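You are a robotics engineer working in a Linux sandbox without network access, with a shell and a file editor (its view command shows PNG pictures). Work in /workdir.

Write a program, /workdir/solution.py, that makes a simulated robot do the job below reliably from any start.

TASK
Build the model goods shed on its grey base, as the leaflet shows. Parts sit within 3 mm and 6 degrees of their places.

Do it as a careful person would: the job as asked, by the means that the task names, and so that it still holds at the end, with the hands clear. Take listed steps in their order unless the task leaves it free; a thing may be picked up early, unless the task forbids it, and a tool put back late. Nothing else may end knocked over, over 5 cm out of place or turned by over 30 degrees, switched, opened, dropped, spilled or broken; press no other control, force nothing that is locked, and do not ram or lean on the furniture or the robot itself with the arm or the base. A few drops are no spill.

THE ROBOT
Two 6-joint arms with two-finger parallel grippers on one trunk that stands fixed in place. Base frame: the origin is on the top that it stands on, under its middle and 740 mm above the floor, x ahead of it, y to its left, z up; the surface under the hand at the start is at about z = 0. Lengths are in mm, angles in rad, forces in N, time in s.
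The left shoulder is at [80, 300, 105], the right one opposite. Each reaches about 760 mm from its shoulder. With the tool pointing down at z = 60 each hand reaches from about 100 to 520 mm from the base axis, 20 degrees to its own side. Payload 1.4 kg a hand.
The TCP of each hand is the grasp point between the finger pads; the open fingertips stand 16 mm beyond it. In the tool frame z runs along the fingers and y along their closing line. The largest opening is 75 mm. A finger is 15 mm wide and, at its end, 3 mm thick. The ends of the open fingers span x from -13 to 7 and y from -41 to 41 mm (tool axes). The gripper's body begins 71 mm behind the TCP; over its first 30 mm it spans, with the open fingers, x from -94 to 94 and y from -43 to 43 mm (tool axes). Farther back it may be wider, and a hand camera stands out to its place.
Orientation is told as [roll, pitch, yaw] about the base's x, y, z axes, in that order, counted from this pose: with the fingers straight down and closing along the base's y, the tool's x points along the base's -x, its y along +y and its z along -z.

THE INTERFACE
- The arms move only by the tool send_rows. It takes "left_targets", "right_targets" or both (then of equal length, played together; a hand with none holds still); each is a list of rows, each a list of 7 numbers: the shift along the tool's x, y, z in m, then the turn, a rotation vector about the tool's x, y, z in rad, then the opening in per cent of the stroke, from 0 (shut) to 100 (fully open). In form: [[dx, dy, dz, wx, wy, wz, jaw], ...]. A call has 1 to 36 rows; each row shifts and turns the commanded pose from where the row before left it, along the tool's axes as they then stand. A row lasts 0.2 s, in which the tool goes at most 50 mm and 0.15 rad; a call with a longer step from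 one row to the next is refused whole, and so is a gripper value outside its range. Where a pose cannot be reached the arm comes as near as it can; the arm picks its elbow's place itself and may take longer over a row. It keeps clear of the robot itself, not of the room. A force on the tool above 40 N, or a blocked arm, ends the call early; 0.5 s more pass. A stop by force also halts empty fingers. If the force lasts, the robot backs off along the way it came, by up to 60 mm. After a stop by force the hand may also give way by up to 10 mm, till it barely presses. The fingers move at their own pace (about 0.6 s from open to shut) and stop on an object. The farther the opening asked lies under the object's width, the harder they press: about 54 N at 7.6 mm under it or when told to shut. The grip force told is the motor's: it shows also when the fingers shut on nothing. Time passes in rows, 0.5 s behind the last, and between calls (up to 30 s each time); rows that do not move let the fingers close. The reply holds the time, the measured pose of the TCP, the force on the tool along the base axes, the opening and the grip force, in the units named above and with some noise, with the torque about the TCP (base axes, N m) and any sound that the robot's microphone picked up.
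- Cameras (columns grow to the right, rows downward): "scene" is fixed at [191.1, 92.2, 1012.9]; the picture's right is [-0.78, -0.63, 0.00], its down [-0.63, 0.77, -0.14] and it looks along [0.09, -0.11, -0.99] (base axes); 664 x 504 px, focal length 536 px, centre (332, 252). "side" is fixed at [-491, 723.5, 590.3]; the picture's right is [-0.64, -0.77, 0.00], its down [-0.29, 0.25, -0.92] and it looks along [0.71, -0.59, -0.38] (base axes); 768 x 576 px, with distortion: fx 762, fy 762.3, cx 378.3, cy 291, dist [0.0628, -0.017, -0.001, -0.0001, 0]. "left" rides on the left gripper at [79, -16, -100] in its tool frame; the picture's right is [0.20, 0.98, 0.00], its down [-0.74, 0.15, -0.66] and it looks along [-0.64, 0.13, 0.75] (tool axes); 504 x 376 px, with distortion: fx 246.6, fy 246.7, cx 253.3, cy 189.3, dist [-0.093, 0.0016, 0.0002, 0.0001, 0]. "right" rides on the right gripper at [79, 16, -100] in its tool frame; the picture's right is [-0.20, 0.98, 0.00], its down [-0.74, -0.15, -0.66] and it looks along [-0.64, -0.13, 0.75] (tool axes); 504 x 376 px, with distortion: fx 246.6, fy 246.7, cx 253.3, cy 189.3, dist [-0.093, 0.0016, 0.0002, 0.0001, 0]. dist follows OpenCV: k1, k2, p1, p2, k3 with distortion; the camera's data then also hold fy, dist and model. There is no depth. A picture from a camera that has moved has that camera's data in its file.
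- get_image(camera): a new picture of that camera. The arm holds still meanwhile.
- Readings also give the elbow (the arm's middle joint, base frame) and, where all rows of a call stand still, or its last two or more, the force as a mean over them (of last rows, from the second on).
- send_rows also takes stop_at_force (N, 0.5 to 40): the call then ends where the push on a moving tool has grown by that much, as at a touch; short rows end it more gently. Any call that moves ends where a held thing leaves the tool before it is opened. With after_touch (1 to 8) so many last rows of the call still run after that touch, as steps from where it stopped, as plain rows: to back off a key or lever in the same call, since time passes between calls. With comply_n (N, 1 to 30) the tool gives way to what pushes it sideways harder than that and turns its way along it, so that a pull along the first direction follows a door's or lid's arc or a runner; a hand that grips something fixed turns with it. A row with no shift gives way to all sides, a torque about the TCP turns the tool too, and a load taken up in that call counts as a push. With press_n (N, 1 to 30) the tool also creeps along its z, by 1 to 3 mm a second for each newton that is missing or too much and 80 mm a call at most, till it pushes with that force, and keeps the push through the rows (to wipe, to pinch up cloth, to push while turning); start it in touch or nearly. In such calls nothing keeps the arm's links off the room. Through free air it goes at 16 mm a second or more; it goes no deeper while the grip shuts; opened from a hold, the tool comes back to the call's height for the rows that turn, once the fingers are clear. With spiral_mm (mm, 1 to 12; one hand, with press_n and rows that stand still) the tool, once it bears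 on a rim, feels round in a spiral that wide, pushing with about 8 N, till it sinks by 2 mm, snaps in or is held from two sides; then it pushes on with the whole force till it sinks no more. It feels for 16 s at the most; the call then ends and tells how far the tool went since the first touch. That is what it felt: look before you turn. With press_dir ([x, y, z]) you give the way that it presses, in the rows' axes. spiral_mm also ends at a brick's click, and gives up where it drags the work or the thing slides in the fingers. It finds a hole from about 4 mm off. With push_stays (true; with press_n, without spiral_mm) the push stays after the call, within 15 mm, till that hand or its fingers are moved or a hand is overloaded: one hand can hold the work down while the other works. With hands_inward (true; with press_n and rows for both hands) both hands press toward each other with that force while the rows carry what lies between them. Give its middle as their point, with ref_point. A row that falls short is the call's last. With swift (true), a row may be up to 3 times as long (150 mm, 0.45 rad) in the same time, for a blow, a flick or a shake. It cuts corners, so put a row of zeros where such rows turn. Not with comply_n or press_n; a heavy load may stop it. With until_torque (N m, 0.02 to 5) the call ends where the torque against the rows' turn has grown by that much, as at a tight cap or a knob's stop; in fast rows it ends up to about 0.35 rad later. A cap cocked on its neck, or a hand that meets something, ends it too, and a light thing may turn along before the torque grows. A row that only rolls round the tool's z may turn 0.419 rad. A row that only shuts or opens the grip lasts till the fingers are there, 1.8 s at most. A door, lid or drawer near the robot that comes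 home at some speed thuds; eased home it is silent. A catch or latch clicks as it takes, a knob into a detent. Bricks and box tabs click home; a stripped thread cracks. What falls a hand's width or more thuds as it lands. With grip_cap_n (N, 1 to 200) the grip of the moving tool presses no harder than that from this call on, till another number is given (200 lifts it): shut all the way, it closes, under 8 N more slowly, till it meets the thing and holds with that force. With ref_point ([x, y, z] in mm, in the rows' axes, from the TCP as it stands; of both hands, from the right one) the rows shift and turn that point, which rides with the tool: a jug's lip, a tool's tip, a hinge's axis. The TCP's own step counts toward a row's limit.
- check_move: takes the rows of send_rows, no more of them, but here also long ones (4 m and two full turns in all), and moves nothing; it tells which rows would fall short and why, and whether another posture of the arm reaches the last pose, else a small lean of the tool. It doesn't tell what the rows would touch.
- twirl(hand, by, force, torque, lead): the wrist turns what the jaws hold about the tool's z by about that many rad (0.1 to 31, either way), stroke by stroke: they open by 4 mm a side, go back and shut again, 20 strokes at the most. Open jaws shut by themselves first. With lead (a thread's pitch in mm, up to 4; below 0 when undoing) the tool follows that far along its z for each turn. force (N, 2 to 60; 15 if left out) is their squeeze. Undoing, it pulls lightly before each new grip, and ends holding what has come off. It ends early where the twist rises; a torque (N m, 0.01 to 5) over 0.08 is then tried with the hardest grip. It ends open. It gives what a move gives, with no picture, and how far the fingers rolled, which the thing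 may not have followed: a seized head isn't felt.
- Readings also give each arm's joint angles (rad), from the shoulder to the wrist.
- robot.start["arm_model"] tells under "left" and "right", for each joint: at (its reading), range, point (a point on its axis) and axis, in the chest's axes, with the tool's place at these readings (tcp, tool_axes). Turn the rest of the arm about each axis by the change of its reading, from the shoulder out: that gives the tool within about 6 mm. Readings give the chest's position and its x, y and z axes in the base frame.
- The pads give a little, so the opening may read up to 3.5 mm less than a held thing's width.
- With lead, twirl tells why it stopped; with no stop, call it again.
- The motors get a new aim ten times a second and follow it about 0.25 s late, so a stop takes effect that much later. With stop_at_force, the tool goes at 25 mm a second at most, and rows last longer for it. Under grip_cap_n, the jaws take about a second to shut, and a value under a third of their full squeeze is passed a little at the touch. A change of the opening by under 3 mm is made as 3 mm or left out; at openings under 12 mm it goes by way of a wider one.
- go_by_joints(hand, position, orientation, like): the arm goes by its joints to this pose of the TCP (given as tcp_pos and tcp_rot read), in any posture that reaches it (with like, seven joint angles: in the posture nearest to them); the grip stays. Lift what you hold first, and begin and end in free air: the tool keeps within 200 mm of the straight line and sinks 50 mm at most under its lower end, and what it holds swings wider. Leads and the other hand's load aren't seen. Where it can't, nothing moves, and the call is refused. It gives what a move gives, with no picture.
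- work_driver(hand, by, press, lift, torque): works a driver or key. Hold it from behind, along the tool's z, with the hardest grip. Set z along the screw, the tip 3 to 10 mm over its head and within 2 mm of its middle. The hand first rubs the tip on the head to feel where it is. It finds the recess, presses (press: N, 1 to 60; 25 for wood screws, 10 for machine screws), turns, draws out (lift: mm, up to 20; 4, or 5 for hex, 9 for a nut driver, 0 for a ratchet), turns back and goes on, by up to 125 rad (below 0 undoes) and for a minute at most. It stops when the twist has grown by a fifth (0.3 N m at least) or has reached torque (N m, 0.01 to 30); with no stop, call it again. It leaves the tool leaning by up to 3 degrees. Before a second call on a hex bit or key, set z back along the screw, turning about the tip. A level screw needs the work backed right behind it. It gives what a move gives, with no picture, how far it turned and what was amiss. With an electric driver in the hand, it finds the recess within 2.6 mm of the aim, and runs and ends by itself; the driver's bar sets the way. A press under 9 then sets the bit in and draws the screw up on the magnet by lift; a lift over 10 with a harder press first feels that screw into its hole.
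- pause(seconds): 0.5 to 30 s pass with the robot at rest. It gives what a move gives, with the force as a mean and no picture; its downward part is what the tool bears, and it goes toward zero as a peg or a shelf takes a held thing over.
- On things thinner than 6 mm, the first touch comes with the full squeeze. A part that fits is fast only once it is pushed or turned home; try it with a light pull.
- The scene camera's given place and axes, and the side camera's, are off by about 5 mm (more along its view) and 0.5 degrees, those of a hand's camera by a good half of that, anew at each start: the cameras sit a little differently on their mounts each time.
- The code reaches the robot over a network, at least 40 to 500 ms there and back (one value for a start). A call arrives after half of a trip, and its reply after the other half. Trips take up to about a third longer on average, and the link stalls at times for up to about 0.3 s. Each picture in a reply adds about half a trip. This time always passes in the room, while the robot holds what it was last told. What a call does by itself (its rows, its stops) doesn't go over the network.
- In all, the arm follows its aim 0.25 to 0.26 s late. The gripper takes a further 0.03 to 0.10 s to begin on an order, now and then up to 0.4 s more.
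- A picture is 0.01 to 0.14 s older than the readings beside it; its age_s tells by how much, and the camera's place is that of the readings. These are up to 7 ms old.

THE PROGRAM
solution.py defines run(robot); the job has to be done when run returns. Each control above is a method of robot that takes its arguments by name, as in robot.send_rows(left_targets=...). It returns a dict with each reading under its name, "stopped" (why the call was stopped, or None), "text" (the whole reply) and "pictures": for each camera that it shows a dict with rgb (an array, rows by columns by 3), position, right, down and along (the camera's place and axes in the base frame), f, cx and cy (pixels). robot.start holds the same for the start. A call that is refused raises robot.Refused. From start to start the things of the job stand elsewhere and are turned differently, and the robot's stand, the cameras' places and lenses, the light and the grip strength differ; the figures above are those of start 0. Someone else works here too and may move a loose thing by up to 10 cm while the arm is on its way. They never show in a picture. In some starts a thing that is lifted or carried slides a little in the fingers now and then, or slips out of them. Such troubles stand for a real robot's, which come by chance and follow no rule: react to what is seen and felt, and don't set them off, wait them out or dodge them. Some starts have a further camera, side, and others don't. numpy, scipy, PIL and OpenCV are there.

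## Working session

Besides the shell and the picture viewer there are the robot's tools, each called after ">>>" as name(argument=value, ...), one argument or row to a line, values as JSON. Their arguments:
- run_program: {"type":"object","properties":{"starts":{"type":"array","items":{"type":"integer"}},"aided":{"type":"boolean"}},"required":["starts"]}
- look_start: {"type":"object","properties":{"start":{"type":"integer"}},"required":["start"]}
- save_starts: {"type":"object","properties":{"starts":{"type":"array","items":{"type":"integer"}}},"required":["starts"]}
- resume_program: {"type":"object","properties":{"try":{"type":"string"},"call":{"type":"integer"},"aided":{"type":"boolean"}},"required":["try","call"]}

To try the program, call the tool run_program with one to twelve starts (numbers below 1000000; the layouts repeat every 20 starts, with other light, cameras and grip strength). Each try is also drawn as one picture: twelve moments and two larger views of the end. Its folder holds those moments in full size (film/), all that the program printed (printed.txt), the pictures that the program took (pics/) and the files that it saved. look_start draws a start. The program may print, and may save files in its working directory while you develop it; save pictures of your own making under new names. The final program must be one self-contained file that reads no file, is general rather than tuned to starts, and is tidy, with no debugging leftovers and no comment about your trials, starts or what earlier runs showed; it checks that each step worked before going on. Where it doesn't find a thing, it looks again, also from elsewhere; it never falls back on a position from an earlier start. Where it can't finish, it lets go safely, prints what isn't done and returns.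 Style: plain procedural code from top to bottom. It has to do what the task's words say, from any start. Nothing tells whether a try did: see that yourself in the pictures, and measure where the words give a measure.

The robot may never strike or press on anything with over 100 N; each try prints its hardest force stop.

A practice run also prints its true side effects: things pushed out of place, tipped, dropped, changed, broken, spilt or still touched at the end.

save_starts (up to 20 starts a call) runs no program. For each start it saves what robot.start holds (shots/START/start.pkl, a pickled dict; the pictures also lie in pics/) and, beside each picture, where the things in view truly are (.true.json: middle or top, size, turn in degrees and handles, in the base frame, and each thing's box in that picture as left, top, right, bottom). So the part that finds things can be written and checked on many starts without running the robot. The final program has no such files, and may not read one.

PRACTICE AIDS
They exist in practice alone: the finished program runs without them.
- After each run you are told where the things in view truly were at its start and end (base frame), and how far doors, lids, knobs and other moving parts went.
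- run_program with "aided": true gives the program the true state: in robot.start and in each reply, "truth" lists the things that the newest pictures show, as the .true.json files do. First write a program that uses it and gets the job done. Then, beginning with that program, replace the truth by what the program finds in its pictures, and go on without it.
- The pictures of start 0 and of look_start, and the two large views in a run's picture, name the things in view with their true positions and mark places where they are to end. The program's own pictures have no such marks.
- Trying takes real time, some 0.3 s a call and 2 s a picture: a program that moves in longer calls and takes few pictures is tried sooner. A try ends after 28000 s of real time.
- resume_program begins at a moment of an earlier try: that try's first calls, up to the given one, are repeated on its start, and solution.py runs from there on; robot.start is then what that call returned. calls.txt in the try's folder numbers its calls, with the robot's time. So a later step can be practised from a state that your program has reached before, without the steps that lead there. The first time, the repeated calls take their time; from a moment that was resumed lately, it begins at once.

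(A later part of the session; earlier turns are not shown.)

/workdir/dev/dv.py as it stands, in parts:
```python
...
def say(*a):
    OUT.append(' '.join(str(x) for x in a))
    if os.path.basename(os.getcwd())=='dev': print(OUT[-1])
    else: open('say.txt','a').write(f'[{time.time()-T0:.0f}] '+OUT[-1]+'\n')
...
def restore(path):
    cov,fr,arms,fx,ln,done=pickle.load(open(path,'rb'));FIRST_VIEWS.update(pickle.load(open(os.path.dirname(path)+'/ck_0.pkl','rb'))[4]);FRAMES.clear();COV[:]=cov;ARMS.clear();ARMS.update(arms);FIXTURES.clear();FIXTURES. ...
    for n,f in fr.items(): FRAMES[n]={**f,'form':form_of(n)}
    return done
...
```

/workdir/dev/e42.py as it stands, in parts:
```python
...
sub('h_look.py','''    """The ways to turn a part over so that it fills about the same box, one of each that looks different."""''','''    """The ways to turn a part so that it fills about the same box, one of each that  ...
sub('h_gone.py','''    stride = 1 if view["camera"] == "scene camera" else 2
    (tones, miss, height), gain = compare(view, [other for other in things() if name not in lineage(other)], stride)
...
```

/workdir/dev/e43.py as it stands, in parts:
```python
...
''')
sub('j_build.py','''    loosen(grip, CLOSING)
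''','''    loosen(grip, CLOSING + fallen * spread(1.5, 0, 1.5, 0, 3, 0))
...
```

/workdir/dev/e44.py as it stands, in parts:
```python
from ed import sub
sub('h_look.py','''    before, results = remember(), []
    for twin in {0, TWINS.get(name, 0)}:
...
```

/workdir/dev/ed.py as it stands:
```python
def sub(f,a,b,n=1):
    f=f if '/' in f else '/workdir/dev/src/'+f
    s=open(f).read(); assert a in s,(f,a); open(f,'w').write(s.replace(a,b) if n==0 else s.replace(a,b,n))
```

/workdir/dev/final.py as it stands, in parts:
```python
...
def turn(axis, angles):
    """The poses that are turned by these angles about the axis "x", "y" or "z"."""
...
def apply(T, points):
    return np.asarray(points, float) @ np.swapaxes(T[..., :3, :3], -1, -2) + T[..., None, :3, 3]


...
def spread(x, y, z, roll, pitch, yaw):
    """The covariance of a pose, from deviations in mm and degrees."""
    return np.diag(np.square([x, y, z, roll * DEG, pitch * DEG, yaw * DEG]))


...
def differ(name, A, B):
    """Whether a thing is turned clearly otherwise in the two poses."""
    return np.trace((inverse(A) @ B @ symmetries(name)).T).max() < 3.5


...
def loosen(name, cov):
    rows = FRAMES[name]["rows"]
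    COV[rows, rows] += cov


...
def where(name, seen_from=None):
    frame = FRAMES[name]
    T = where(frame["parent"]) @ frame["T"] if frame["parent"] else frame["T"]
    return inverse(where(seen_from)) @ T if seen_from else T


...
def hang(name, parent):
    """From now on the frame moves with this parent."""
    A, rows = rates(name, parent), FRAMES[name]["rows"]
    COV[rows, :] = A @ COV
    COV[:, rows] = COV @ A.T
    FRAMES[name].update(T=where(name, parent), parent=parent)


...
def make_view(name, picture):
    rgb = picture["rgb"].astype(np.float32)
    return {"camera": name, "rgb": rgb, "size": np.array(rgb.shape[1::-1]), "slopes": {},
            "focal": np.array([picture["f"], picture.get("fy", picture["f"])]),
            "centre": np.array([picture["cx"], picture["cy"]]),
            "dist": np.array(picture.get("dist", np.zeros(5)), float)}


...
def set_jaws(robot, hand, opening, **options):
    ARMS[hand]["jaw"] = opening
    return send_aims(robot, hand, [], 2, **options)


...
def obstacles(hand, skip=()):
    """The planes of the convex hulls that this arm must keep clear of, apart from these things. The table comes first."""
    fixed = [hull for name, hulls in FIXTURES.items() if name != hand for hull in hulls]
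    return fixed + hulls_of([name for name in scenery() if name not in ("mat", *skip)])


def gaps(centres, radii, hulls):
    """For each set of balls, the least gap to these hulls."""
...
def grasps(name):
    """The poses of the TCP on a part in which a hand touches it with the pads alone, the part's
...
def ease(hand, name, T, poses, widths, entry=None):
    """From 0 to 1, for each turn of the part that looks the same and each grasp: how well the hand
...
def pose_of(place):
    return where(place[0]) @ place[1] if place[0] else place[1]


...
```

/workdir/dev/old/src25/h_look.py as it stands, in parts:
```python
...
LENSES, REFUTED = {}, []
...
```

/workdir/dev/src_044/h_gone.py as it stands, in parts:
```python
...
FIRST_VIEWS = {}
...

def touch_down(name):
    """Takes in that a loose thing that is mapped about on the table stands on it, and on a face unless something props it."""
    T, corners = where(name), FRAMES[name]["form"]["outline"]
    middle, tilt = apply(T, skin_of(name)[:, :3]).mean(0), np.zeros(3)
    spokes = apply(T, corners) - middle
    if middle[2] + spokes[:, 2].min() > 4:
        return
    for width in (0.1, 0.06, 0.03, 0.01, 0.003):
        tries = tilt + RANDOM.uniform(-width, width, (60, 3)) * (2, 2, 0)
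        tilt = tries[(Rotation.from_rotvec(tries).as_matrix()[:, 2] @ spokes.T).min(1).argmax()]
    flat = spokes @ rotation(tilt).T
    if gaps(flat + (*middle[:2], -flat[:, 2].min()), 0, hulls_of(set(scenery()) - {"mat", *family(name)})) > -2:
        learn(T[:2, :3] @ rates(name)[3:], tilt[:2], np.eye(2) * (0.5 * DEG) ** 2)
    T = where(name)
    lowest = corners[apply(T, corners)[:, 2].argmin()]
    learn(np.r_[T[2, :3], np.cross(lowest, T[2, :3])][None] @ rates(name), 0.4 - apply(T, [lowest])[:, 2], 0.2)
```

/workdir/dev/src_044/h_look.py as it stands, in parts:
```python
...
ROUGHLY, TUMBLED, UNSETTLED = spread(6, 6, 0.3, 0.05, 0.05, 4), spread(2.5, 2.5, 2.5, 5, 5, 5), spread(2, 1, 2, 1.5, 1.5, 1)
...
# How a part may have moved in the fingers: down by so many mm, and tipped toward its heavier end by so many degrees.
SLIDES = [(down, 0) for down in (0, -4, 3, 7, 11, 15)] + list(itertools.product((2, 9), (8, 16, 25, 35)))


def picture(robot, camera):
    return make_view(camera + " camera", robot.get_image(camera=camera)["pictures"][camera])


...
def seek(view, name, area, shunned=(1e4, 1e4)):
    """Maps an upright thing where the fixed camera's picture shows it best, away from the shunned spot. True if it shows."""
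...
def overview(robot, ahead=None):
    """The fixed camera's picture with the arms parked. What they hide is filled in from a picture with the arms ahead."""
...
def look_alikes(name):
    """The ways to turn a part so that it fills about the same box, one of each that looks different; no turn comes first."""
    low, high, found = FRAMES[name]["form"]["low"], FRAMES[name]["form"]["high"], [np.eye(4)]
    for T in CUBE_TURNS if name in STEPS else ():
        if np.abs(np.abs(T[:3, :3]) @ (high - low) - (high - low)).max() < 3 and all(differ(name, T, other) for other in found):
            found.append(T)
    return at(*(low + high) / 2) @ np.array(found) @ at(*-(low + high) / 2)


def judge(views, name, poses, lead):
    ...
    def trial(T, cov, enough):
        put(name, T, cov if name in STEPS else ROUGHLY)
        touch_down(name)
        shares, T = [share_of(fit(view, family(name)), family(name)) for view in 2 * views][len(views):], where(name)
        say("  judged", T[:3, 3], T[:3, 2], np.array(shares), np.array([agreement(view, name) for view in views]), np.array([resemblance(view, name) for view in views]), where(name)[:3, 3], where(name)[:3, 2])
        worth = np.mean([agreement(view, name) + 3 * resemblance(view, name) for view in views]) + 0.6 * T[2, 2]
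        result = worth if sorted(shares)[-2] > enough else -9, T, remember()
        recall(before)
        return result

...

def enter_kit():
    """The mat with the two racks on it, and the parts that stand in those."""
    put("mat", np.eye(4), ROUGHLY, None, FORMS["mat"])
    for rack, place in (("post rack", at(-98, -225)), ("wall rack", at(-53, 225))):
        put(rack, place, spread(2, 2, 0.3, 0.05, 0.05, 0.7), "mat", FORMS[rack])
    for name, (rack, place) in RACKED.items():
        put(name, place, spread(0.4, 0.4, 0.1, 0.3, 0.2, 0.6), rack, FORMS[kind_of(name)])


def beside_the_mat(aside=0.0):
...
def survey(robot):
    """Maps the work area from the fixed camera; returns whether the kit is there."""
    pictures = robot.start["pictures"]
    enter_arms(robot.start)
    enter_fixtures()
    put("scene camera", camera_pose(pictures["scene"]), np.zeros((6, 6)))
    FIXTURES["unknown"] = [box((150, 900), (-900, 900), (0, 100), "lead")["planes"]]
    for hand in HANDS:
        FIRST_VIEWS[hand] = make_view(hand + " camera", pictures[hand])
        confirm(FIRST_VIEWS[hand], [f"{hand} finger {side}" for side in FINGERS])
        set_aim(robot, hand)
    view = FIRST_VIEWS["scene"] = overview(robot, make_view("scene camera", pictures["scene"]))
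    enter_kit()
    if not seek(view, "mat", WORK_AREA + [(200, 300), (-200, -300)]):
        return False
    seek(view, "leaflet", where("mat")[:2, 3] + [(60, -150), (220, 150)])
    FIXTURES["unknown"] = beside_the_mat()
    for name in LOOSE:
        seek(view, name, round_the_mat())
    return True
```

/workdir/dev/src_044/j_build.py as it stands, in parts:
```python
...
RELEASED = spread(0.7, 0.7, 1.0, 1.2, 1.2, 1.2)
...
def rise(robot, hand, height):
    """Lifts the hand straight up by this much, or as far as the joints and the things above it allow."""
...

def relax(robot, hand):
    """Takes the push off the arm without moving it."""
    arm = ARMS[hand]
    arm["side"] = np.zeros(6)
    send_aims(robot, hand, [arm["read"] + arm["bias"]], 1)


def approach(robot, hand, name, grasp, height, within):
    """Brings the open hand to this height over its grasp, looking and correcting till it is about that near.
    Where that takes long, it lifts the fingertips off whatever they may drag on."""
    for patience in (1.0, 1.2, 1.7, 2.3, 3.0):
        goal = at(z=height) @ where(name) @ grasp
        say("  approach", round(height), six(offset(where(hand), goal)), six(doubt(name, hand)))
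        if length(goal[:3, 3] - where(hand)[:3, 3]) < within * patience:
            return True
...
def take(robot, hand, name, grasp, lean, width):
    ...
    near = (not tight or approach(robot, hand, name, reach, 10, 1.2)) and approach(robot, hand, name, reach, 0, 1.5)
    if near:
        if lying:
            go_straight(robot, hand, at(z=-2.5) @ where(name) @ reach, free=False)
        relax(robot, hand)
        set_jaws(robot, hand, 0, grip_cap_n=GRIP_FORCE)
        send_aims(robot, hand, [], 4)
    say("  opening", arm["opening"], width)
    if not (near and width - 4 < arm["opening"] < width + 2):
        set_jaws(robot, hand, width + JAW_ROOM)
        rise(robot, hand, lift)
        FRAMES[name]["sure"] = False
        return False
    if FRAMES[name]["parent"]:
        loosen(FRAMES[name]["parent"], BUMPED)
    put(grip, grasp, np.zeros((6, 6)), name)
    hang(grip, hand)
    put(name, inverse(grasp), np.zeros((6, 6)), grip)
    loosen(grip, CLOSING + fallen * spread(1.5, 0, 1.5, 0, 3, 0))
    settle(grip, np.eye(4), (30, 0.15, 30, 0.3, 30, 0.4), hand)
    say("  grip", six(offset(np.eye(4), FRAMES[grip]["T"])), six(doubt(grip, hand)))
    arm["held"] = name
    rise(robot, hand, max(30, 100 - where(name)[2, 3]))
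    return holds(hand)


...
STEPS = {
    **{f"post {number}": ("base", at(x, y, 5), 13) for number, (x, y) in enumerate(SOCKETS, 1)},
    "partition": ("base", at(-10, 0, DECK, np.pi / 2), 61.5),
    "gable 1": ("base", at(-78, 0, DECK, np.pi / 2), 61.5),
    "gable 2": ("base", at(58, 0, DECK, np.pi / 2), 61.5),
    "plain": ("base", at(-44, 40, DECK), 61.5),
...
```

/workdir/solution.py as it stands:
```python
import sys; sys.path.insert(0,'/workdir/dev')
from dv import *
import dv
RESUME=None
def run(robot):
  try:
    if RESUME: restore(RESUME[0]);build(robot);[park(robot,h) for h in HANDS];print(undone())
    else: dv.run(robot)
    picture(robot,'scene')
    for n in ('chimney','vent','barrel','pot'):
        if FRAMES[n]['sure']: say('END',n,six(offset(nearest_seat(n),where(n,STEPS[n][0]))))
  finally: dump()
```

```bash
cd /workdir/dev; cat main_drop.py | head -50; cat > e50.py <<'EOF'
from ed import sub
sub('j_build.py','''    arm = ARMS[hand]
    name = arm["held"]
    relax(robot, hand)
    hang(name, support)
    fall = max(where(name, support)[2, 3] - STEPS[name][1][2, 3] - 2, 0) * (support == STEPS[name][0])
    FRAMES[name]["T"] = at(z=-0.9 * fall) @ FRAMES[name]["T"]
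    loosen(name, RELEASED + spread(0.04 * fall, 0.04 * fall, 0.3 * fall, 0, 0, 0) if support else 0.5 * TUMBLED)
    if not support:
        touch_down(name)
    arm["held"] = None
''','''    relax(robot, hand)
    arm, name = ARMS[hand], ARMS[hand]["held"]
    if not name:
        return
    hang(name, support)
    if support:
        fall = max(where(name, support)[2, 3] - STEPS[name][1][2, 3] - 2, 0) * (support == STEPS[name][0])
        FRAMES[name]["T"] = at(z=-0.9 * fall) @ FRAMES[name]["T"]
        loosen(name, RELEASED + spread(0.04 * fall, 0.04 * fall, 0.3 * fall, 0, 0, 0))
    else:
        loosen(name, 0.5 * TUMBLED)
        touch_down(name, 15)
    arm["held"] = None
''')
sub('h_gone.py','''def touch_down(name):
    """Takes in that a loose thing that is mapped about on the table stands on it, and on a face unless something props it."""''',
'''def touch_down(name, within=4):
    """Takes in that a loose thing that is mapped this near the table stands on it, and on a face unless something props it."""''')
sub('h_gone.py','''spokes[:, 2].min() > 4:
        return
    for width in (0.1, 0.06, 0.03, 0.01, 0.003):''','''spokes[:, 2].min() > within:
        return
    for width in (0.1, 0.1, 0.1, 0.06, 0.03, 0.01, 0.003):''')
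sub('j_build.py','''    if not (near and width - 4 < arm["opening"] < width + 2):
        set_jaws(robot, hand, width + JAW_ROOM)
        rise(robot, hand, lift)
        FRAMES[name]["sure"] = False
        return False
''','''    if not (near and width - 4 < arm["opening"] < width + 2):
        turned_otherwise = near and arm["opening"] > 3 and not FRAMES[name]["parent"]
        set_jaws(robot, hand, width + JAW_ROOM)
        rise(robot, hand, lift)
        FRAMES[name].update(sure=False, absent=turned_otherwise)
        if turned_otherwise:
            say("NOTE refuted", name)
            REFUTED[name] = where(name)
        return False
    REFUTED.pop(name, None)
''')
sub('h_look.py','''def picture(robot, camera):''','''REFUTED = {}  # poses of loose parts that did not go with the width that the fingers found


def picture(robot, camera):''')
sub('h_look.py','''(8, 16, 25, 35)))


REFUTED''','''(8, 16, 25, 35)))
REFUTED''')
sub('h_look.py','''(high - low)).max() < 3 and''','''(high - low)).max() < 5.2 and''')
sub('h_look.py','''+ 0.6 * T[2, 2]
''','''+ 0.6 * T[2, 2]
        if name in REFUTED and not differ(name, T, REFUTED[name]):
            worth -= 0.8
''')
sub('h_look.py','''    view = FIRST_VIEWS["scene"] = overview(robot, make_view("scene camera", pictures["scene"]))
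    enter_kit()
    if not seek(view, "mat", WORK_AREA + [(200, 300), (-200, -300)]):
        return False
''','''    enter_kit()
    FRAMES["mat"]["absent"] = True
    for ahead in (make_view("scene camera", pictures["scene"]), None, None):
        view = FIRST_VIEWS["scene"] = overview(robot, ahead)
        if seek(view, "mat", WORK_AREA + [(200, 300), (-200, -300)]):
            break
    else:
        return False
''')
EOF
PYTHONPATH=. python e50.py
```

```text
import sys; sys.path.insert(0,'/workdir/dev')
from dv import *
import dv
RESUME=None
NDROPS=2
ARMED=[]
class Dropper:
    """opens the jaws once on the way"""
    def __init__(s,r): s.r=r;s.rng=np.random.default_rng(int(os.getcwd().split('start')[-1]))
    def __getattr__(s,k): return getattr(s.r,k)
    def send_rows(s,**k):
        for h in HANDS:
            rows=k.get(h+'_targets')
            if rows and ARMS[h]['held'] in ARMED and len(rows)>=12 and sys._getframe(3).f_code.co_name=='pass_through':
                    ARMED.remove(ARMS[h]['held']);j=int(s.rng.integers(1,max(min(len(rows)-6,27),2)));rows=rows[:j+2];say('NOTE DROP TEST',ARMS[h]['held'],j)
                    for r in rows[j:]: r[6]=min(100,(ARMS[h]['width']+14)/.75)
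                    r=s.r.send_rows(**{h+'_targets':rows+[[0]*6+[rows[-1][6]]]*2+[[0]*7]*5});r['stopped']='test';return r
        return s.r.send_rows(**k)
def run(robot):
  robot=Dropper(robot);names=list(STEPS)
  p=np.array([{'post':.15,'roof':4,'beam':1.5,'window':1.2,'gable':1.2,'door':1,'plain':1,'partition':1}.get(kind_of(n),.4) for n in names])
  ARMED[:]=[str(n) for n in robot.rng.choice(names,NDROPS,replace=False,p=p/p.sum())];say('NOTE will drop',ARMED)
  try:
    if RESUME: ARMED.clear();restore(RESUME[0]);build(robot);[park(robot,h) for h in HANDS];print(undone())
    else: dv.run(robot)
    picture(robot,'scene')
    for n in ('chimney','vent','barrel','pot'):
        if FRAMES[n]['sure']: say('END',n,six(offset(nearest_seat(n),where(n,STEPS[n][0]))))
  finally: dump()
```

```bash
cd /workdir/dev; sed "s/^  ARMED\[:\]=.*/  ARMED[:]=['beam'];say('NOTE will drop',ARMED)/" main_drop.py > main_beam.py; cp main_beam.py ../solution.py; OMP_NUM_THREADS=1 python -c "import dv; print(dv.REFUTED)"
```

```text
{}
```

>>> run_program(
  starts=[23000,23004,23008,23011,23015,23019],
)

```text
start 23000: the program ran to its end; ended at 3031 s after 1166 calls; force stops 0; side effects: none; picture: runs/047_start23000/film.png
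truly, at the start (base frame, mm): goods shed base middle [387.0, -42.0, 10.0], turned 100.0 degrees; grooved timber post middle [260.0, -227.0, 41.0], turned -90.0 degrees; grooved timber post middle [260.0, -275.0, 41.0], turned -90.0 degrees; grooved timber post middle [260.0, -323.0, 41.0], turned -90.0 degrees; grooved timber post middle [310.0, -227.0, 41.0], turned -90.0 degrees; grooved timber post middle [310.0, -275.0, 41.0], turned -90.0 degrees; grooved timber post middle [310.0, -323.0, 41.0], turned -90.0 degrees; door panel middle [261.0, 127.0, 35.0], turned -90.0 degrees; window panel middle [307.0, 127.0, 35.0], turned -90.0 degrees; window panel middle [353.0, 127.0, 35.0], turned -90.0 degrees; plain brick panel middle [399.0, 127.0, 35.0], turned -90.0 degrees; plastered partition middle [261.0, 217.0, 50.0], turned -90.0 degrees; brick gable middle [330.0, 217.0, 50.0], turned -90.0 degrees; brick gable middle [400.0, 217.0, 50.0], turned -90.0 degrees; ridge beam middle [136.0, 150.0, 8.0], turned 77.0 degrees; slate roof middle [436.0, -303.0, 26.0], turned -77.0 degrees
truly, at the end (base frame, mm): goods shed base middle [387.0, -42.0, 10.0], turned 100.0 degrees; grooved timber post middle [349.0, -59.0, 42.0], turned -80.0 degrees; grooved timber post middle [415.0, 22.0, 42.0], turned -80.0 degrees; grooved timber post middle [337.0, 8.0, 42.0], turned 100.0 degrees; grooved timber post middle [440.0, -112.0, 42.0], turned -170.0 degrees; grooved timber post middle [361.0, -126.0, 42.0], turned -170.0 degrees; grooved timber post middle [428.0, -45.0, 42.0], turned -78.0 degrees; door panel middle [434.0, -79.0, 49.0], turned -79.0 degrees; window panel middle [343.0, -25.0, 49.0], turned -80.0 degrees; window panel middle [422.0, -12.0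, 49.0], turned -80.0 degrees; plain brick panel middle [355.0, -93.0, 49.0], turned -80.0 degrees; plastered partition middle [388.0, -52.0, 64.0], turned -170.0 degrees; brick gable middle [400.0, -119.0, 64.0], turned -170.0 degrees; brick gable middle [376.0, 15.0, 64.0], turned 10.0 degrees; ridge beam middle [190.0, -28.0, 5.0], turned 19.0 degrees; slate roof middle [436.0, -303.0, 26.0], turned -77.0 degrees
Not done: post 4, beam, roof, chimney, vent, barrel, pot

start 23004: the program ran to its end; ended at 1538 s after 613 calls; force stops 0; side effects: none; picture: runs/047_start23004/film.png
truly, at the start (base frame, mm): goods shed base middle [319.0, -47.0, 10.0], turned -105.0 degrees; grooved timber post middle [260.0, -227.0, 41.0], turned -90.0 degrees; grooved timber post middle [260.0, -275.0, 41.0], turned -90.0 degrees; grooved timber post middle [260.0, -323.0, 41.0], turned -90.0 degrees; grooved timber post middle [310.0, -227.0, 41.0], turned -90.0 degrees; grooved timber post middle [310.0, -275.0, 41.0], turned -90.0 degrees; grooved timber post middle [310.0, -323.0, 41.0], turned -90.0 degrees; door panel middle [261.0, 127.0, 35.0], turned -90.0 degrees; window panel middle [307.0, 127.0, 35.0], turned -90.0 degrees; window panel middle [353.0, 127.0, 35.0], turned -90.0 degrees; plain brick panel middle [399.0, 127.0, 35.0], turned -90.0 degrees; plastered partition middle [261.0, 217.0, 50.0], turned -90.0 degrees; brick gable middle [330.0, 217.0, 50.0], turned -90.0 degrees; brick gable middle [400.0, 217.0, 50.0], turned -90.0 degrees; ridge beam middle [503.0, 195.0, 8.0], turned -61.0 degrees; slate roof middle [435.0, -278.0, 26.0], turned -95.0 degrees
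truly, at the end (base frame, mm): goods shed base middle [320.0, -47.0, 10.0], turned -105.0 degrees; grooved timber post middle [361.0, -47.0, 42.0], turned -15.0 degrees; grooved timber post middle [266.0, -93.0, 42.0], turned -105.0 degrees; grooved timber post middle [343.0, -113.0, 42.0], turned 75.0 degrees; grooved timber post middle [301.0, 39.0, 42.0], turned 76.0 degrees; grooved timber post middle [378.0, 19.0, 42.0], turned -15.0 degrees; grooved timber post middle [284.0, -27.0, 42.0], turned -15.0 degrees; door panel middle [292.0, 6.0, 49.0], turned -106.0 degrees; window panel middle [352.0, -80.0, 49.0], turned -106.0 degrees; window panel middle [275.0, -59.0, 49.0], turned -106.0 degrees; plain brick panel middle [370.0, -14.0, 49.0], turned -105.0 degrees; plastered partition middle [323.0, -37.0, 64.0], turned -15.0 degrees; brick gable middle [340.0, 29.0, 64.0], turned 165.0 degrees; brick gable middle [305.0, -103.0, 64.0], turned -14.0 degrees; ridge beam middle [199.0, 66.0, 5.0], turned -96.0 degrees; slate roof middle [435.0, -278.0, 26.0], turned -95.0 degrees
Not done: beam, roof, chimney, vent, barrel, pot

start 23008: the program ran to its end; ended at 3782 s after 1368 calls; force stops 0; side effects: none; picture: runs/047_start23008/film.png
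truly, at the start (base frame, mm): goods shed base middle [319.0, -52.0, 10.0], turned -84.0 degrees; grooved timber post middle [260.0, -227.0, 41.0], turned -90.0 degrees; grooved timber post middle [260.0, -275.0, 41.0], turned -90.0 degrees; grooved timber post middle [260.0, -323.0, 41.0], turned -90.0 degrees; grooved timber post middle [310.0, -227.0, 41.0], turned -90.0 degrees; grooved timber post middle [310.0, -275.0, 41.0], turned -90.0 degrees; grooved timber post middle [310.0, -323.0, 41.0], turned -90.0 degrees; door panel middle [261.0, 127.0, 35.0], turned -90.0 degrees; window panel middle [307.0, 127.0, 35.0], turned -90.0 degrees; window panel middle [353.0, 127.0, 35.0], turned -90.0 degrees; plain brick panel middle [399.0, 127.0, 35.0], turned -90.0 degrees; plastered partition middle [261.0, 217.0, 50.0], turned -90.0 degrees; brick gable middle [330.0, 217.0, 50.0], turned -90.0 degrees; brick gable middle [400.0, 217.0, 50.0], turned -90.0 degrees; ridge beam middle [464.0, 218.0, 8.0], turned -87.0 degrees; slate roof middle [431.0, -299.0, 26.0], turned -85.0 degrees
truly, at the end (base frame, mm): goods shed base middle [328.0, -48.0, 10.0], turned -78.0 degrees; grooved timber post middle [365.0, -30.0, 42.0], turned 12.0 degrees; grooved timber post middle [301.0, -113.0, 42.0], turned -78.0 degrees; grooved timber post middle [379.0, -97.0, 42.0], turned -78.0 degrees; grooved timber post middle [273.0, 20.0, 42.0], turned -78.0 degrees; grooved timber post middle [351.0, 37.0, 42.0], turned -78.0 degrees; grooved timber post middle [287.0, -47.0, 42.0], turned 102.0 degrees; door panel middle [279.0, -13.0, 49.0], turned -79.0 degrees; window panel middle [372.0, -63.0, 49.0], turned -77.0 degrees; window panel middle [294.0, -80.0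, 49.0], turned -77.0 degrees; plain brick panel middle [357.0, 4.0, 49.0], turned -78.0 degrees; plastered partition middle [325.0, -39.0, 64.0], turned 12.0 degrees; brick gable middle [312.0, 28.0, 64.0], turned -168.0 degrees; brick gable middle [341.0, -105.0, 64.0], turned 12.0 degrees; ridge beam middle [211.0, 98.0, 5.0], turned -96.0 degrees; slate roof middle [431.0, -299.0, 26.0], turned -85.0 degrees
Not done: beam, roof, chimney, vent, barrel, pot

start 23011: the program ran to its end; ended at 3996 s after 1414 calls; force stops 1, the hardest at 40 N; side effects: none; picture: runs/047_start23011/film.png
truly, at the start (base frame, mm): goods shed base middle [263.0, -55.0, 10.0], turned 112.0 degrees; grooved timber post middle [260.0, -227.0, 41.0], turned -90.0 degrees; grooved timber post middle [260.0, -275.0, 41.0], turned -90.0 degrees; grooved timber post middle [260.0, -323.0, 41.0], turned -90.0 degrees; grooved timber post middle [310.0, -227.0, 41.0], turned -90.0 degrees; grooved timber post middle [310.0, -275.0, 41.0], turned -90.0 degrees; grooved timber post middle [310.0, -323.0, 41.0], turned -90.0 degrees; door panel middle [261.0, 127.0, 35.0], turned -90.0 degrees; window panel middle [307.0, 127.0, 35.0], turned -90.0 degrees; window panel middle [353.0, 127.0, 35.0], turned -90.0 degrees; plain brick panel middle [399.0, 127.0, 35.0], turned -90.0 degrees; plastered partition middle [261.0, 217.0, 50.0], turned -90.0 degrees; brick gable middle [330.0, 217.0, 50.0], turned -90.0 degrees; brick gable middle [400.0, 217.0, 50.0], turned -90.0 degrees; ridge beam middle [455.0, 3.0, 8.0], turned 85.0 degrees; slate roof middle [410.0, -278.0, 26.0], turned -96.0 degrees
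truly, at the end (base frame, mm): goods shed base middle [238.0, -67.0, 10.0], turned 112.0 degrees; grooved timber post middle [204.0, -91.0, 42.0], turned 22.0 degrees; grooved timber post middle [252.0, 3.0, 42.0], turned -68.0 degrees; grooved timber post middle [178.0, -28.0, 42.0], turned 112.0 degrees; grooved timber post middle [308.0, -126.0, 55.0], turned 33.0 degrees; grooved timber post middle [232.0, -156.0, 55.0], turned 37.0 degrees; grooved timber post middle [278.0, -60.0, 43.0], turned 113.0 degrees; door panel middle [293.0, -95.0, 54.0], turned -66.0 degrees; window panel middle [191.0, -59.0, 49.0], turned -67.0 degrees; window panel middle [264.0, -28.0, 49.0], turned -67.0 degrees; plain brick panel middle [217.0, -125.0, 56.0], turned -68.0 degrees; plastered partition middle [240.0, -75.0, 64.0], turned -157.0 degrees; brick gable middle [269.0, -135.0, 76.0], turned -163.0 degrees; brick gable middle [215.0, -13.0, 64.0], turned -157.0 degrees; ridge beam middle [397.0, -53.0, 5.0], turned -157.0 degrees; slate roof middle [411.0, -280.0, 26.0], turned -97.0 degrees
Not done: post 1, post 2, post 3, partition, gable 1, door, beam, roof, chimney, vent, barrel, pot

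start 23015: the program ran to its end; ended at 3285 s after 1097 calls; force stops 0; side effects: none; picture: runs/047_start23015/film.png
truly, at the start (base frame, mm): goods shed base middle [382.0, -14.0, 10.0], turned -92.0 degrees; grooved timber post middle [260.0, -177.0, 41.0], turned -90.0 degrees; grooved timber post middle [260.0, -225.0, 41.0], turned -90.0 degrees; grooved timber post middle [260.0, -273.0, 41.0], turned -90.0 degrees; grooved timber post middle [310.0, -177.0, 41.0], turned -90.0 degrees; grooved timber post middle [310.0, -225.0, 41.0], turned -90.0 degrees; grooved timber post middle [310.0, -273.0, 41.0], turned -90.0 degrees; door panel middle [261.0, 177.0, 35.0], turned -90.0 degrees; window panel middle [307.0, 177.0, 35.0], turned -90.0 degrees; window panel middle [353.0, 177.0, 35.0], turned -90.0 degrees; plain brick panel middle [399.0, 177.0, 35.0], turned -90.0 degrees; plastered partition middle [261.0, 267.0, 50.0], turned -90.0 degrees; brick gable middle [330.0, 267.0, 50.0], turned -90.0 degrees; brick gable middle [400.0, 267.0, 50.0], turned -90.0 degrees; ridge beam middle [442.0, 188.0, 8.0], turned -85.0 degrees; slate roof middle [433.0, -231.0, 26.0], turned 108.0 degrees
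truly, at the end (base frame, mm): goods shed base middle [382.0, -14.0, 10.0], turned -92.0 degrees; grooved timber post middle [422.0, -5.0, 42.0], turned 178.0 degrees; grooved timber post middle [340.0, -70.0, 42.0], turned -93.0 degrees; grooved timber post middle [420.0, -73.0, 42.0], turned -2.0 degrees; grooved timber post middle [345.0, 66.0, 42.0], turned -2.0 degrees; grooved timber post middle [425.0, 63.0, 42.0], turned 178.0 degrees; grooved timber post middle [342.0, -2.0, 42.0], turned -2.0 degrees; door panel middle [343.0, 33.0, 49.0], turned -92.0 degrees; window panel middle [421.0, -40.0, 49.0], turned -93.0 degrees; window panel middle [342.0, -35.0, 49.0], turned -92.0 degrees; plain brick panel middle [423.0, 30.0, 49.0], turned -92.0 degrees; plastered partition middle [382.0, -4.0, 64.0], turned -2.0 degrees; brick gable middle [384.0, 64.0, 64.0], turned -2.0 degrees; brick gable middle [380.0, -72.0, 64.0], turned 178.0 degrees; ridge beam middle [548.0, 145.0, 5.0], turned -90.0 degrees; slate roof middle [433.0, -231.0, 26.0], turned 108.0 degrees
Not done: beam, roof, chimney, vent, barrel, pot

start 23019: the program ran to its end; ended at 3310 s after 1139 calls; force stops 3, the hardest at 61 N; side effects: none; picture: runs/047_start23019/film.png
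truly, at the start (base frame, mm): goods shed base middle [332.0, -52.0, 10.0], turned -92.0 degrees; grooved timber post middle [260.0, -227.0, 41.0], turned -90.0 degrees; grooved timber post middle [260.0, -275.0, 41.0], turned -90.0 degrees; grooved timber post middle [260.0, -323.0, 41.0], turned -90.0 degrees; grooved timber post middle [310.0, -227.0, 41.0], turned -90.0 degrees; grooved timber post middle [310.0, -275.0, 41.0], turned -90.0 degrees; grooved timber post middle [310.0, -323.0, 41.0], turned -90.0 degrees; door panel middle [261.0, 127.0, 35.0], turned -90.0 degrees; window panel middle [307.0, 127.0, 35.0], turned -90.0 degrees; window panel middle [353.0, 127.0, 35.0], turned -90.0 degrees; plain brick panel middle [399.0, 127.0, 35.0], turned -90.0 degrees; plastered partition middle [261.0, 217.0, 50.0], turned -90.0 degrees; brick gable middle [330.0, 217.0, 50.0], turned -90.0 degrees; brick gable middle [400.0, 217.0, 50.0], turned -90.0 degrees; ridge beam middle [203.0, 225.0, 8.0], turned -115.0 degrees; slate roof middle [418.0, -274.0, 26.0], turned -75.0 degrees
truly, at the end (base frame, mm): goods shed base middle [291.0, -55.0, 10.0], turned -75.0 degrees; grooved timber post middle [327.0, -35.0, 42.0], turned 15.0 degrees; grooved timber post middle [267.0, -122.0, 42.0], turned 15.0 degrees; grooved timber post middle [345.0, -101.0, 42.0], turned 15.0 degrees; grooved timber post middle [232.0, 10.0, 42.0], turned 15.0 degrees; grooved timber post middle [310.0, 31.0, 42.0], turned 14.0 degrees; grooved timber post middle [249.0, -56.0, 42.0], turned -75.0 degrees; door panel middle [241.0, -23.0, 49.0], turned -74.0 degrees; window panel middle [336.0, -69.0, 49.0], turned -74.0 degrees; window panel middle [258.0, -89.0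, 49.0], turned -75.0 degrees; plain brick panel middle [318.0, -2.0, 49.0], turned -75.0 degrees; plastered partition middle [288.0, -46.0, 64.0], turned 15.0 degrees; brick gable middle [270.0, 21.0, 64.0], turned -165.0 degrees; brick gable middle [305.0, -112.0, 64.0], turned -165.0 degrees; ridge beam middle [224.0, 116.0, 5.0], turned -90.0 degrees; slate roof middle [418.0, -274.0, 26.0], turned -75.0 degrees
Not done: beam, roof, chimney, vent, barrel, pot
```

```bash
cd /workdir; for s in 23015 23008; do echo "== $s"; awk '/DROP TEST/{f=1} f' runs/047_start$s/say.txt | grep -e STEP -e 'NOTE [^s]' -e ' opening' -e TAPS -e DRAG -e 'seated?' | grep -v 'DRAG.*None' | sed 's/  */ /g; s/\] \[[^]]*\]$/]/' | cut -c1-105 | head -34; done
```

```text
== 23015
[895] NOTE DROP TEST beam 14
[899] NOTE dropped beam [391.34 16.74 139.89] test
[961] seated? beam True [-42.82 153.78 -97.26 -0.95 0.02 1.83]
[965] DRAG beam 0.0 0.32 ('left', array([-20. , -34.64, 0. ]))
[1086] seated? beam True [-73.47 148.46 -92.82 -89.55 -1. 1.32]
[1091] DRAG beam 0.0 0.18 ('left', array([-28.28, 28.28, 0. ]))
[1237] seated? beam True [-103.83 150.67 -93.05 -85.62 -0.4 1.13]
[1240] DRAG beam 0.0 0.27 ('left', array([-20.71, 77.27, 0. ]))
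[1255] NOTE ends 22.5
[1258] NOTE ends 9.0
[1274] seated? beam True [-148.58 138.8 -84.17 -79.06 -2.19 -3.5 ]
[1314] STEP beam left 0.06 tilt 4 lean 0 [ 42. -13.5 7.5] 15 0.43 None [ 188.75 -108.42 11.27] 27
[1340] opening 0.0 15
[1464] seated? beam True [-142.73 151.01 -91.98 -83.65 -1.06 0.64]
[1468] DRAG beam 0.0 0.26 ('left', array([-40. , 69.28, 0. ]))
[1479] NOTE ends 21.0
[1588] seated? beam True [-100.31 147.96 -92.79 -89.85 -1.33 1.21]
[1590] DRAG beam 0.0 0.36 ('left', array([-20.71, 77.27, 0. ]))
[1612] seated? beam True [-167.27 130.36 -85.09 -86.3 -3.69 -10.3 ]
[1631] STEP beam left 0.06 tilt 9 lean 0 [ 24. -13.5 7.5] 15 0.46 None [ 188.75 -119.35 11.27] 27
[1642] seated? beam True [-160.81 136.12 -91.24 -88.54 -2.69 -1.19]
[1662] STEP beam left 0.0 tilt 3 lean 0 [-68. -13.5 7.5] 15 0.39 base [-10. 0. 98.] 0
[1677] opening 0.0 15
[1757] seated? beam True [ 154.62 -158.13 -96.69 1.72 0.4 1.55]
[1761] DRAG beam 0.01 0.45 ('left', array([-28.28, 28.28, 0. ]))
[1787] seated? beam True [ 163.51 -150.52 -89.36 10.63 -2.81 4.2 ]
[1790] DRAG beam 0.0 0.58 ('left', array([-84.85, 84.85, 0. ]))
[1802] seated? beam True [ 163.8 -150.04 -88.9 13.37 -2.08 4.07]
[1803] DRAG beam 0.0 0.44 ('left', array([-84.85, 84.85, 0. ]))
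[1815] seated? beam True [ 162.04 -149.14 -88.07 16.3 0.79 0.79]
[1816] DRAG beam 0.0 0.31 ('left', array([-84.85, 84.85, 0. ]))
[1823] NOTE ends -15.0
[1826] NOTE ends 9.0
[1963] seated? beam True [-196.86 159.55 -97.58 0.69 0.15 0.93]
== 23008
[1031] NOTE DROP TEST beam 8
[1034] NOTE dropped beam [458.37 169.44 94.71] test
[1111] seated? beam True [-237.15 175.8 -92.77 88.37 -16.25 -16.62]
[1131] STEP beam left 0.05 tilt 0 lean 0 [68. 13.5 7.5] 15 0.39 None [ 212.71 -140.21 11.27] 27
[1161] opening 14.1 15
[1192] TAPS beam 1
[1213] NOTE ends 24.0
[1213] seated? beam True [-70.99 107.32 -93.14 1.81 -1.56 -11.19]
[1213] STEP beam right 0.57 tilt 11 lean 0 [-34. 0. 18.83] 10 0.58 base [-10. 0. 98.] 0
[1226] opening 13.9 10
[1228] NOTE refuted beam
[1291] seated? beam True [ 96.92 -118.66 -92.81 -89.38 9.67 -9.91]
[1325] STEP beam left 0.06 tilt 10 lean 0 [-19.34 -13.29 7.5 ] 15 0.45 None [194.84 100.77 11.27] 27
[1353] NOTE ends -24.0
[1366] opening 13.9 15
[1390] TAPS beam 1
[1411] seated? beam True [-146.49 -101.89 -96.25 -13.32 -2.87 -18.4 ]
[1412] STEP beam right 0.54 tilt 5 lean 0 [34. -0. 18.83] 10 0.58 base [-10. 0. 98.] 0
[1438] seated? beam True [-145.89 -102.53 -95.61 -11.34 -2.84 -19.48]
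[1439] STEP beam left 0.45 tilt 24 lean 0 [19.38 0. 20.19] 10 0.56 base [-10. 0. 98.] 0
[1511] seated? beam True [-147.69 -106.8 -92.9 -88.71 15.92 -15.9 ]
[1538] STEP beam left 0.05 tilt -10 lean 0 [-29.66 -13.29 7.5 ] 15 0.42 None [ 197.05 -142.73 11.27] 27
[1569] opening 14.1 15
[1592] TAPS beam 1
[1667] seated? beam True [ 79.4 -119.73 -92.39 -87.7 23.3 -23.55]
[1684] STEP beam left 0.06 tilt 0 lean 0 [-32. -13.5 7.5] 15 0.45 None [ 197.09 -125.75 11.27] 27
[1703] NOTE ends 19.5
[1718] opening 14.1 15
[1742] TAPS beam 1
[1748] seated? beam True [ 74.55 -132.51 -97.21 -20.93 2.55 -12.91]
[1748] STEP beam right 0.21 tilt -9 lean 0 [34.34 0. 20.79] 10 0.51 base [-10. 0. 98.] 0
[1779] opening 25.2 10
[1786] seated? beam True [ 78.31 -126.06 -99.65 -22.63 4.16 -13.89]
[1789] DRAG beam 0.0 0.27 ('right', array([-69.28, 40. , 0. ]))
```

```bash
cd /workdir/dev; grep -n "def restore" -A12 dv.py; grep -n "def checkpoint" -A8 dv.py; cat > t94.py <<'EOF'
import sys,glob,time
from dv import *
import dv
def perches(name,lean,count=60):
    form,places=FRAMES[name]['form'],[]
    for support in ('post rack','wall rack','base'):
        top=FRAMES[support]['form']['outline']
        spots=RANDOM.uniform(top.min(0)[:2]+15,top.max(0)[:2]-15,(3000,2))
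        poses=at(*spots.T,yaw=RANDOM.uniform(-np.pi,np.pi,3000))@turn('x',RANDOM.choice((-lean,lean),3000)*DEG)
        poses[:,2,3]=top[:,2].max()-apply(poses[0],form['outline'])[:,2].min()
        over=gaps(apply(poses,[(76,0,0)]),0,FRAMES[support]['form']['hulls'])
        free=gaps(apply(where(support)@poses,form['outline']),0,obstacles(None,[name,support])[1:])
        places+=[(support,T,4) for T in poses[(over>25)&(free>10)][:count]]
    return places
lean=float(sys.argv[1])
for d in sorted(glob.glob('/workdir/runs/046_*'))[:int(sys.argv[2])]:
    restore(d+'/ck_13.pkl')
    poses,widths,firm=grasps('beam');k=(widths==15);t=time.time()
    out={}
    for pl in perches('beam',lean):
        e=np.array([ease(h,'beam',pose_of(pl),poses[k],widths[k],4) for h in HANDS])
        tilt=np.abs(poses[k][:,0,2])<0.6
        out.setdefault(pl[0],[]).append((e*tilt).max())
    print(d[-4:],{s:(np.sort(v)[::-1][[0,3]].round(2).tolist(),len(v)) for s,v in out.items()},round(time.time()-t))
EOF
OMP_NUM_THREADS=1 python t94.py 20 5 2>&1 | tail -8
```

```text
100:def restore(path):
101-    cov,fr,arms,fx,ln,done=pickle.load(open(path,'rb'));FIRST_VIEWS.update(pickle.load(open(os.path.dirname(path)+'/ck_0.pkl','rb'))[4]);FRAMES.clear();COV[:]=cov;ARMS.clear();ARMS.update(arms);FIXTURES.clear();FIXTURES.update(fx);enter_fixtures()
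102-    for n,f in fr.items(): FRAMES[n]={**f,'form':form_of(n)}
103-    return done
104-wrap('gauge');wrap('take');wrap('insert');wrap('build_step');wrap('plan_move',lambda r:r is not None)
105-def closeups(L,items,name,z=10,r=32,s=6,cols=6,names=None,out='a'):
106-    """items: picture numbers or (number, fit index); a plain and an overlaid crop round a thing"""
107-    ims=[];lab=[]
108-    for it in items:
109-        i,k=it if isinstance(it,tuple) else (it,-1)
110-        v=load(L[i],k);p=project(v,apply(where(name,v['camera']),[(0,0,z)]))[0].astype(int).clip(r,v['size']-r);c=(p[0]-r,p[0]+r,p[1]-r,p[1]+r)
111-        ims+=[overlay(v,[],s,c),overlay(v,names or [name],s,c)];lab+=[it]*2
112-    sheet(ims,cols,f'/workdir/v/{out}.png',1,lab)
93:def checkpoint(robot,name,done=()):
94-    """state for resume_program: the number of the last call is in calls.txt at this clock"""
95-    if name in SEEN: say('NOTE recheck',name,FRAMES[name]['sure'],six(offset(nearest_seat(name),where(name,STEPS[name][0]))));return
96-    SEEN.add(name)
97-    tag=list(STEPS).index(name) if name in STEPS else name
98-    r=robot.pause(seconds=0.5);say('CHECKPOINT',tag,'clock',r['clock'])
99-    [v.update(slopes={}) for v in FIRST_VIEWS.values()];pickle.dump((remember()[0],{n:{k:v for k,v in f.items() if k not in('form',)} for n,f in FRAMES.items()},ARMS,FIXTURES,FIRST_VIEWS if tag==0 else {},set(done)),open(f'ck_{tag}.pkl','wb'))
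100-def restore(path):
101-    cov,fr,arms,fx,ln,done=pickle.load(open(path,'rb'));FIRST_VIEWS.update(pickle.load(open(os.path.dirname(path)+'/ck_0.pkl','rb'))[4]);FRAMES.clear();COV[:]=cov;ARMS.clear();ARMS.update(arms);FIXTURES.clear();FIXTURES.update(fx);enter_fixtures()
5001 {'post rack': ([0.91, 0.87], 60), 'wall rack': ([0.92, 0.9], 60)} 6
Traceback (most recent call last):
  File "/workdir/dev/t94.py", line 24, in <module>
    print(d[-4:],{s:(np.sort(v)[::-1][[0,3]].round(2).tolist(),len(v)) for s,v in out.items()},round(time.time()-t))
                     ~~~~~~~~~~~~~~~~^^^^^^^
IndexError: index 3 is out of bounds for axis 0 with size 2
```

```bash
cd /workdir/dev; sed -i "s/for support in ('post rack','wall rack','base')/for support in ('post rack','wall rack')/; s/\[\[0,3\]\]/[[0,3,10]]/" t94.py; for l in 20 15 11; do echo lean $l; OMP_NUM_THREADS=1 python t94.py $l 4 2>&1 | tail -4; done
```

```text
lean 20
5001 {'post rack': ([0.91, 0.87, 0.03], 60), 'wall rack': ([0.92, 0.9, 0.17], 60)} 5
5002 {'post rack': ([0.91, 0.6, 0.01], 60), 'wall rack': ([0.92, 0.81, 0.28], 60)} 5
5003 {'post rack': ([0.02, 0.0, 0.0], 60), 'wall rack': ([0.58, 0.01, 0.0], 60)} 5
5004 {'post rack': ([0.94, 0.68, 0.01], 60), 'wall rack': ([0.95, 0.92, 0.44], 60)} 5
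lean 15
5001 {'post rack': ([0.53, 0.21, 0.0], 60), 'wall rack': ([0.59, 0.25, 0.0], 60)} 4
5002 {'post rack': ([0.42, 0.18, 0.0], 60), 'wall rack': ([0.52, 0.4, 0.04], 60)} 4
5003 {'post rack': ([0.05, 0.0, 0.0], 60), 'wall rack': ([0.09, 0.0, 0.0], 60)} 3
5004 {'post rack': ([0.02, 0.02, 0.0], 60), 'wall rack': ([0.65, 0.5, 0.0], 60)} 4
lean 11
5001 {'post rack': ([0.0, 0.0, 0.0], 60), 'wall rack': ([0.0, 0.0, 0.0], 60)} 2
5002 {'post rack': ([0.0, 0.0, 0.0], 60), 'wall rack': ([0.0, 0.0, 0.0], 60)} 2
5003 {'post rack': ([0.0, 0.0, 0.0], 60), 'wall rack': ([0.0, 0.0, 0.0], 60)} 2
5004 {'post rack': ([0.0, 0.0, 0.0], 60), 'wall rack': ([0.0, 0.0, 0.0], 60)} 2
```

```bash
cd /workdir/dev; cat t88.py | head -30; grep -n "def say" -A6 dv.py; grep -n "def run" -A12 dv.py | head -40
```

```text
"""python t88.py RUN START t0 t1 [max] : plain hand pictures in a time span"""
import sys
from dv import *
n,st,t0,t1=int(sys.argv[1]),sys.argv[2],int(sys.argv[3]),int(sys.argv[4]);m=int(sys.argv[5]) if len(sys.argv)>5 else 6
P=pics(n,st,t0,t1);P=P if len(P)<=m else [P[k] for k in np.linspace(0,len(P)-1,m).astype(int)];print(P)
show(n,P,1,3,(0,504,0,376),names=None if os.environ.get('O') else [],st=st)
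28:def say(*a):
29-    OUT.append(' '.join(str(x) for x in a))
30-    if os.path.basename(os.getcwd())=='dev': print(OUT[-1])
31-    else: open('say.txt','a').write(f'[{time.time()-T0:.0f}] '+OUT[-1]+'\n')
32-def dump():
33-    os.makedirs('L',exist_ok=True)
34-    for i,l in enumerate(LOG):
41:def rundir(n,s=''): return sorted(glob.glob(f'/workdir/runs/{n:03d}_*{s}'))[0]
42:def runlog(n,s=''): return Lazy(rundir(n,s))
43-def form_of(n): return FINGERS[int(n.split()[-1])] if 'finger' in n else FORMS.get(kind_of(n))
44-def load(l,k=None):
45-    """sets the map to before a logged picture (k None) or after its k-th fit"""
46-    cov,fr=l['before'];fr=fr if k is None or not l['fits'] else l['fits'][k][2]
47-    FRAMES.clear();COV[:]=0;COV[:len(cov),:len(cov)]=cov;ARMS.clear();ARMS.update({h:dict(a) for h,a in l['arms'].items()})
48-    for n,f in fr.items(): FRAMES[n]={**f,'form':form_of(n),'gain':np.eye(len(COV))[f['rows']]}
49-    for h in HANDS: place_arm(h)
50-    return {**l['view'],'rgb':l['view']['rgb'].astype(np.float32),'slopes':{}}
51-def overlay(view,names,s=2,crop=None,gam=0.7):
52-    im=(255*(view['rgb']/255)**gam).astype(np.uint8);im=cv2.resize(im,None,fx=s,fy=s,interpolation=cv2.INTER_CUBIC)
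53-    e=expected_edges(view,names) if names else {'index':[]}
54-    if len(e['index']):
```

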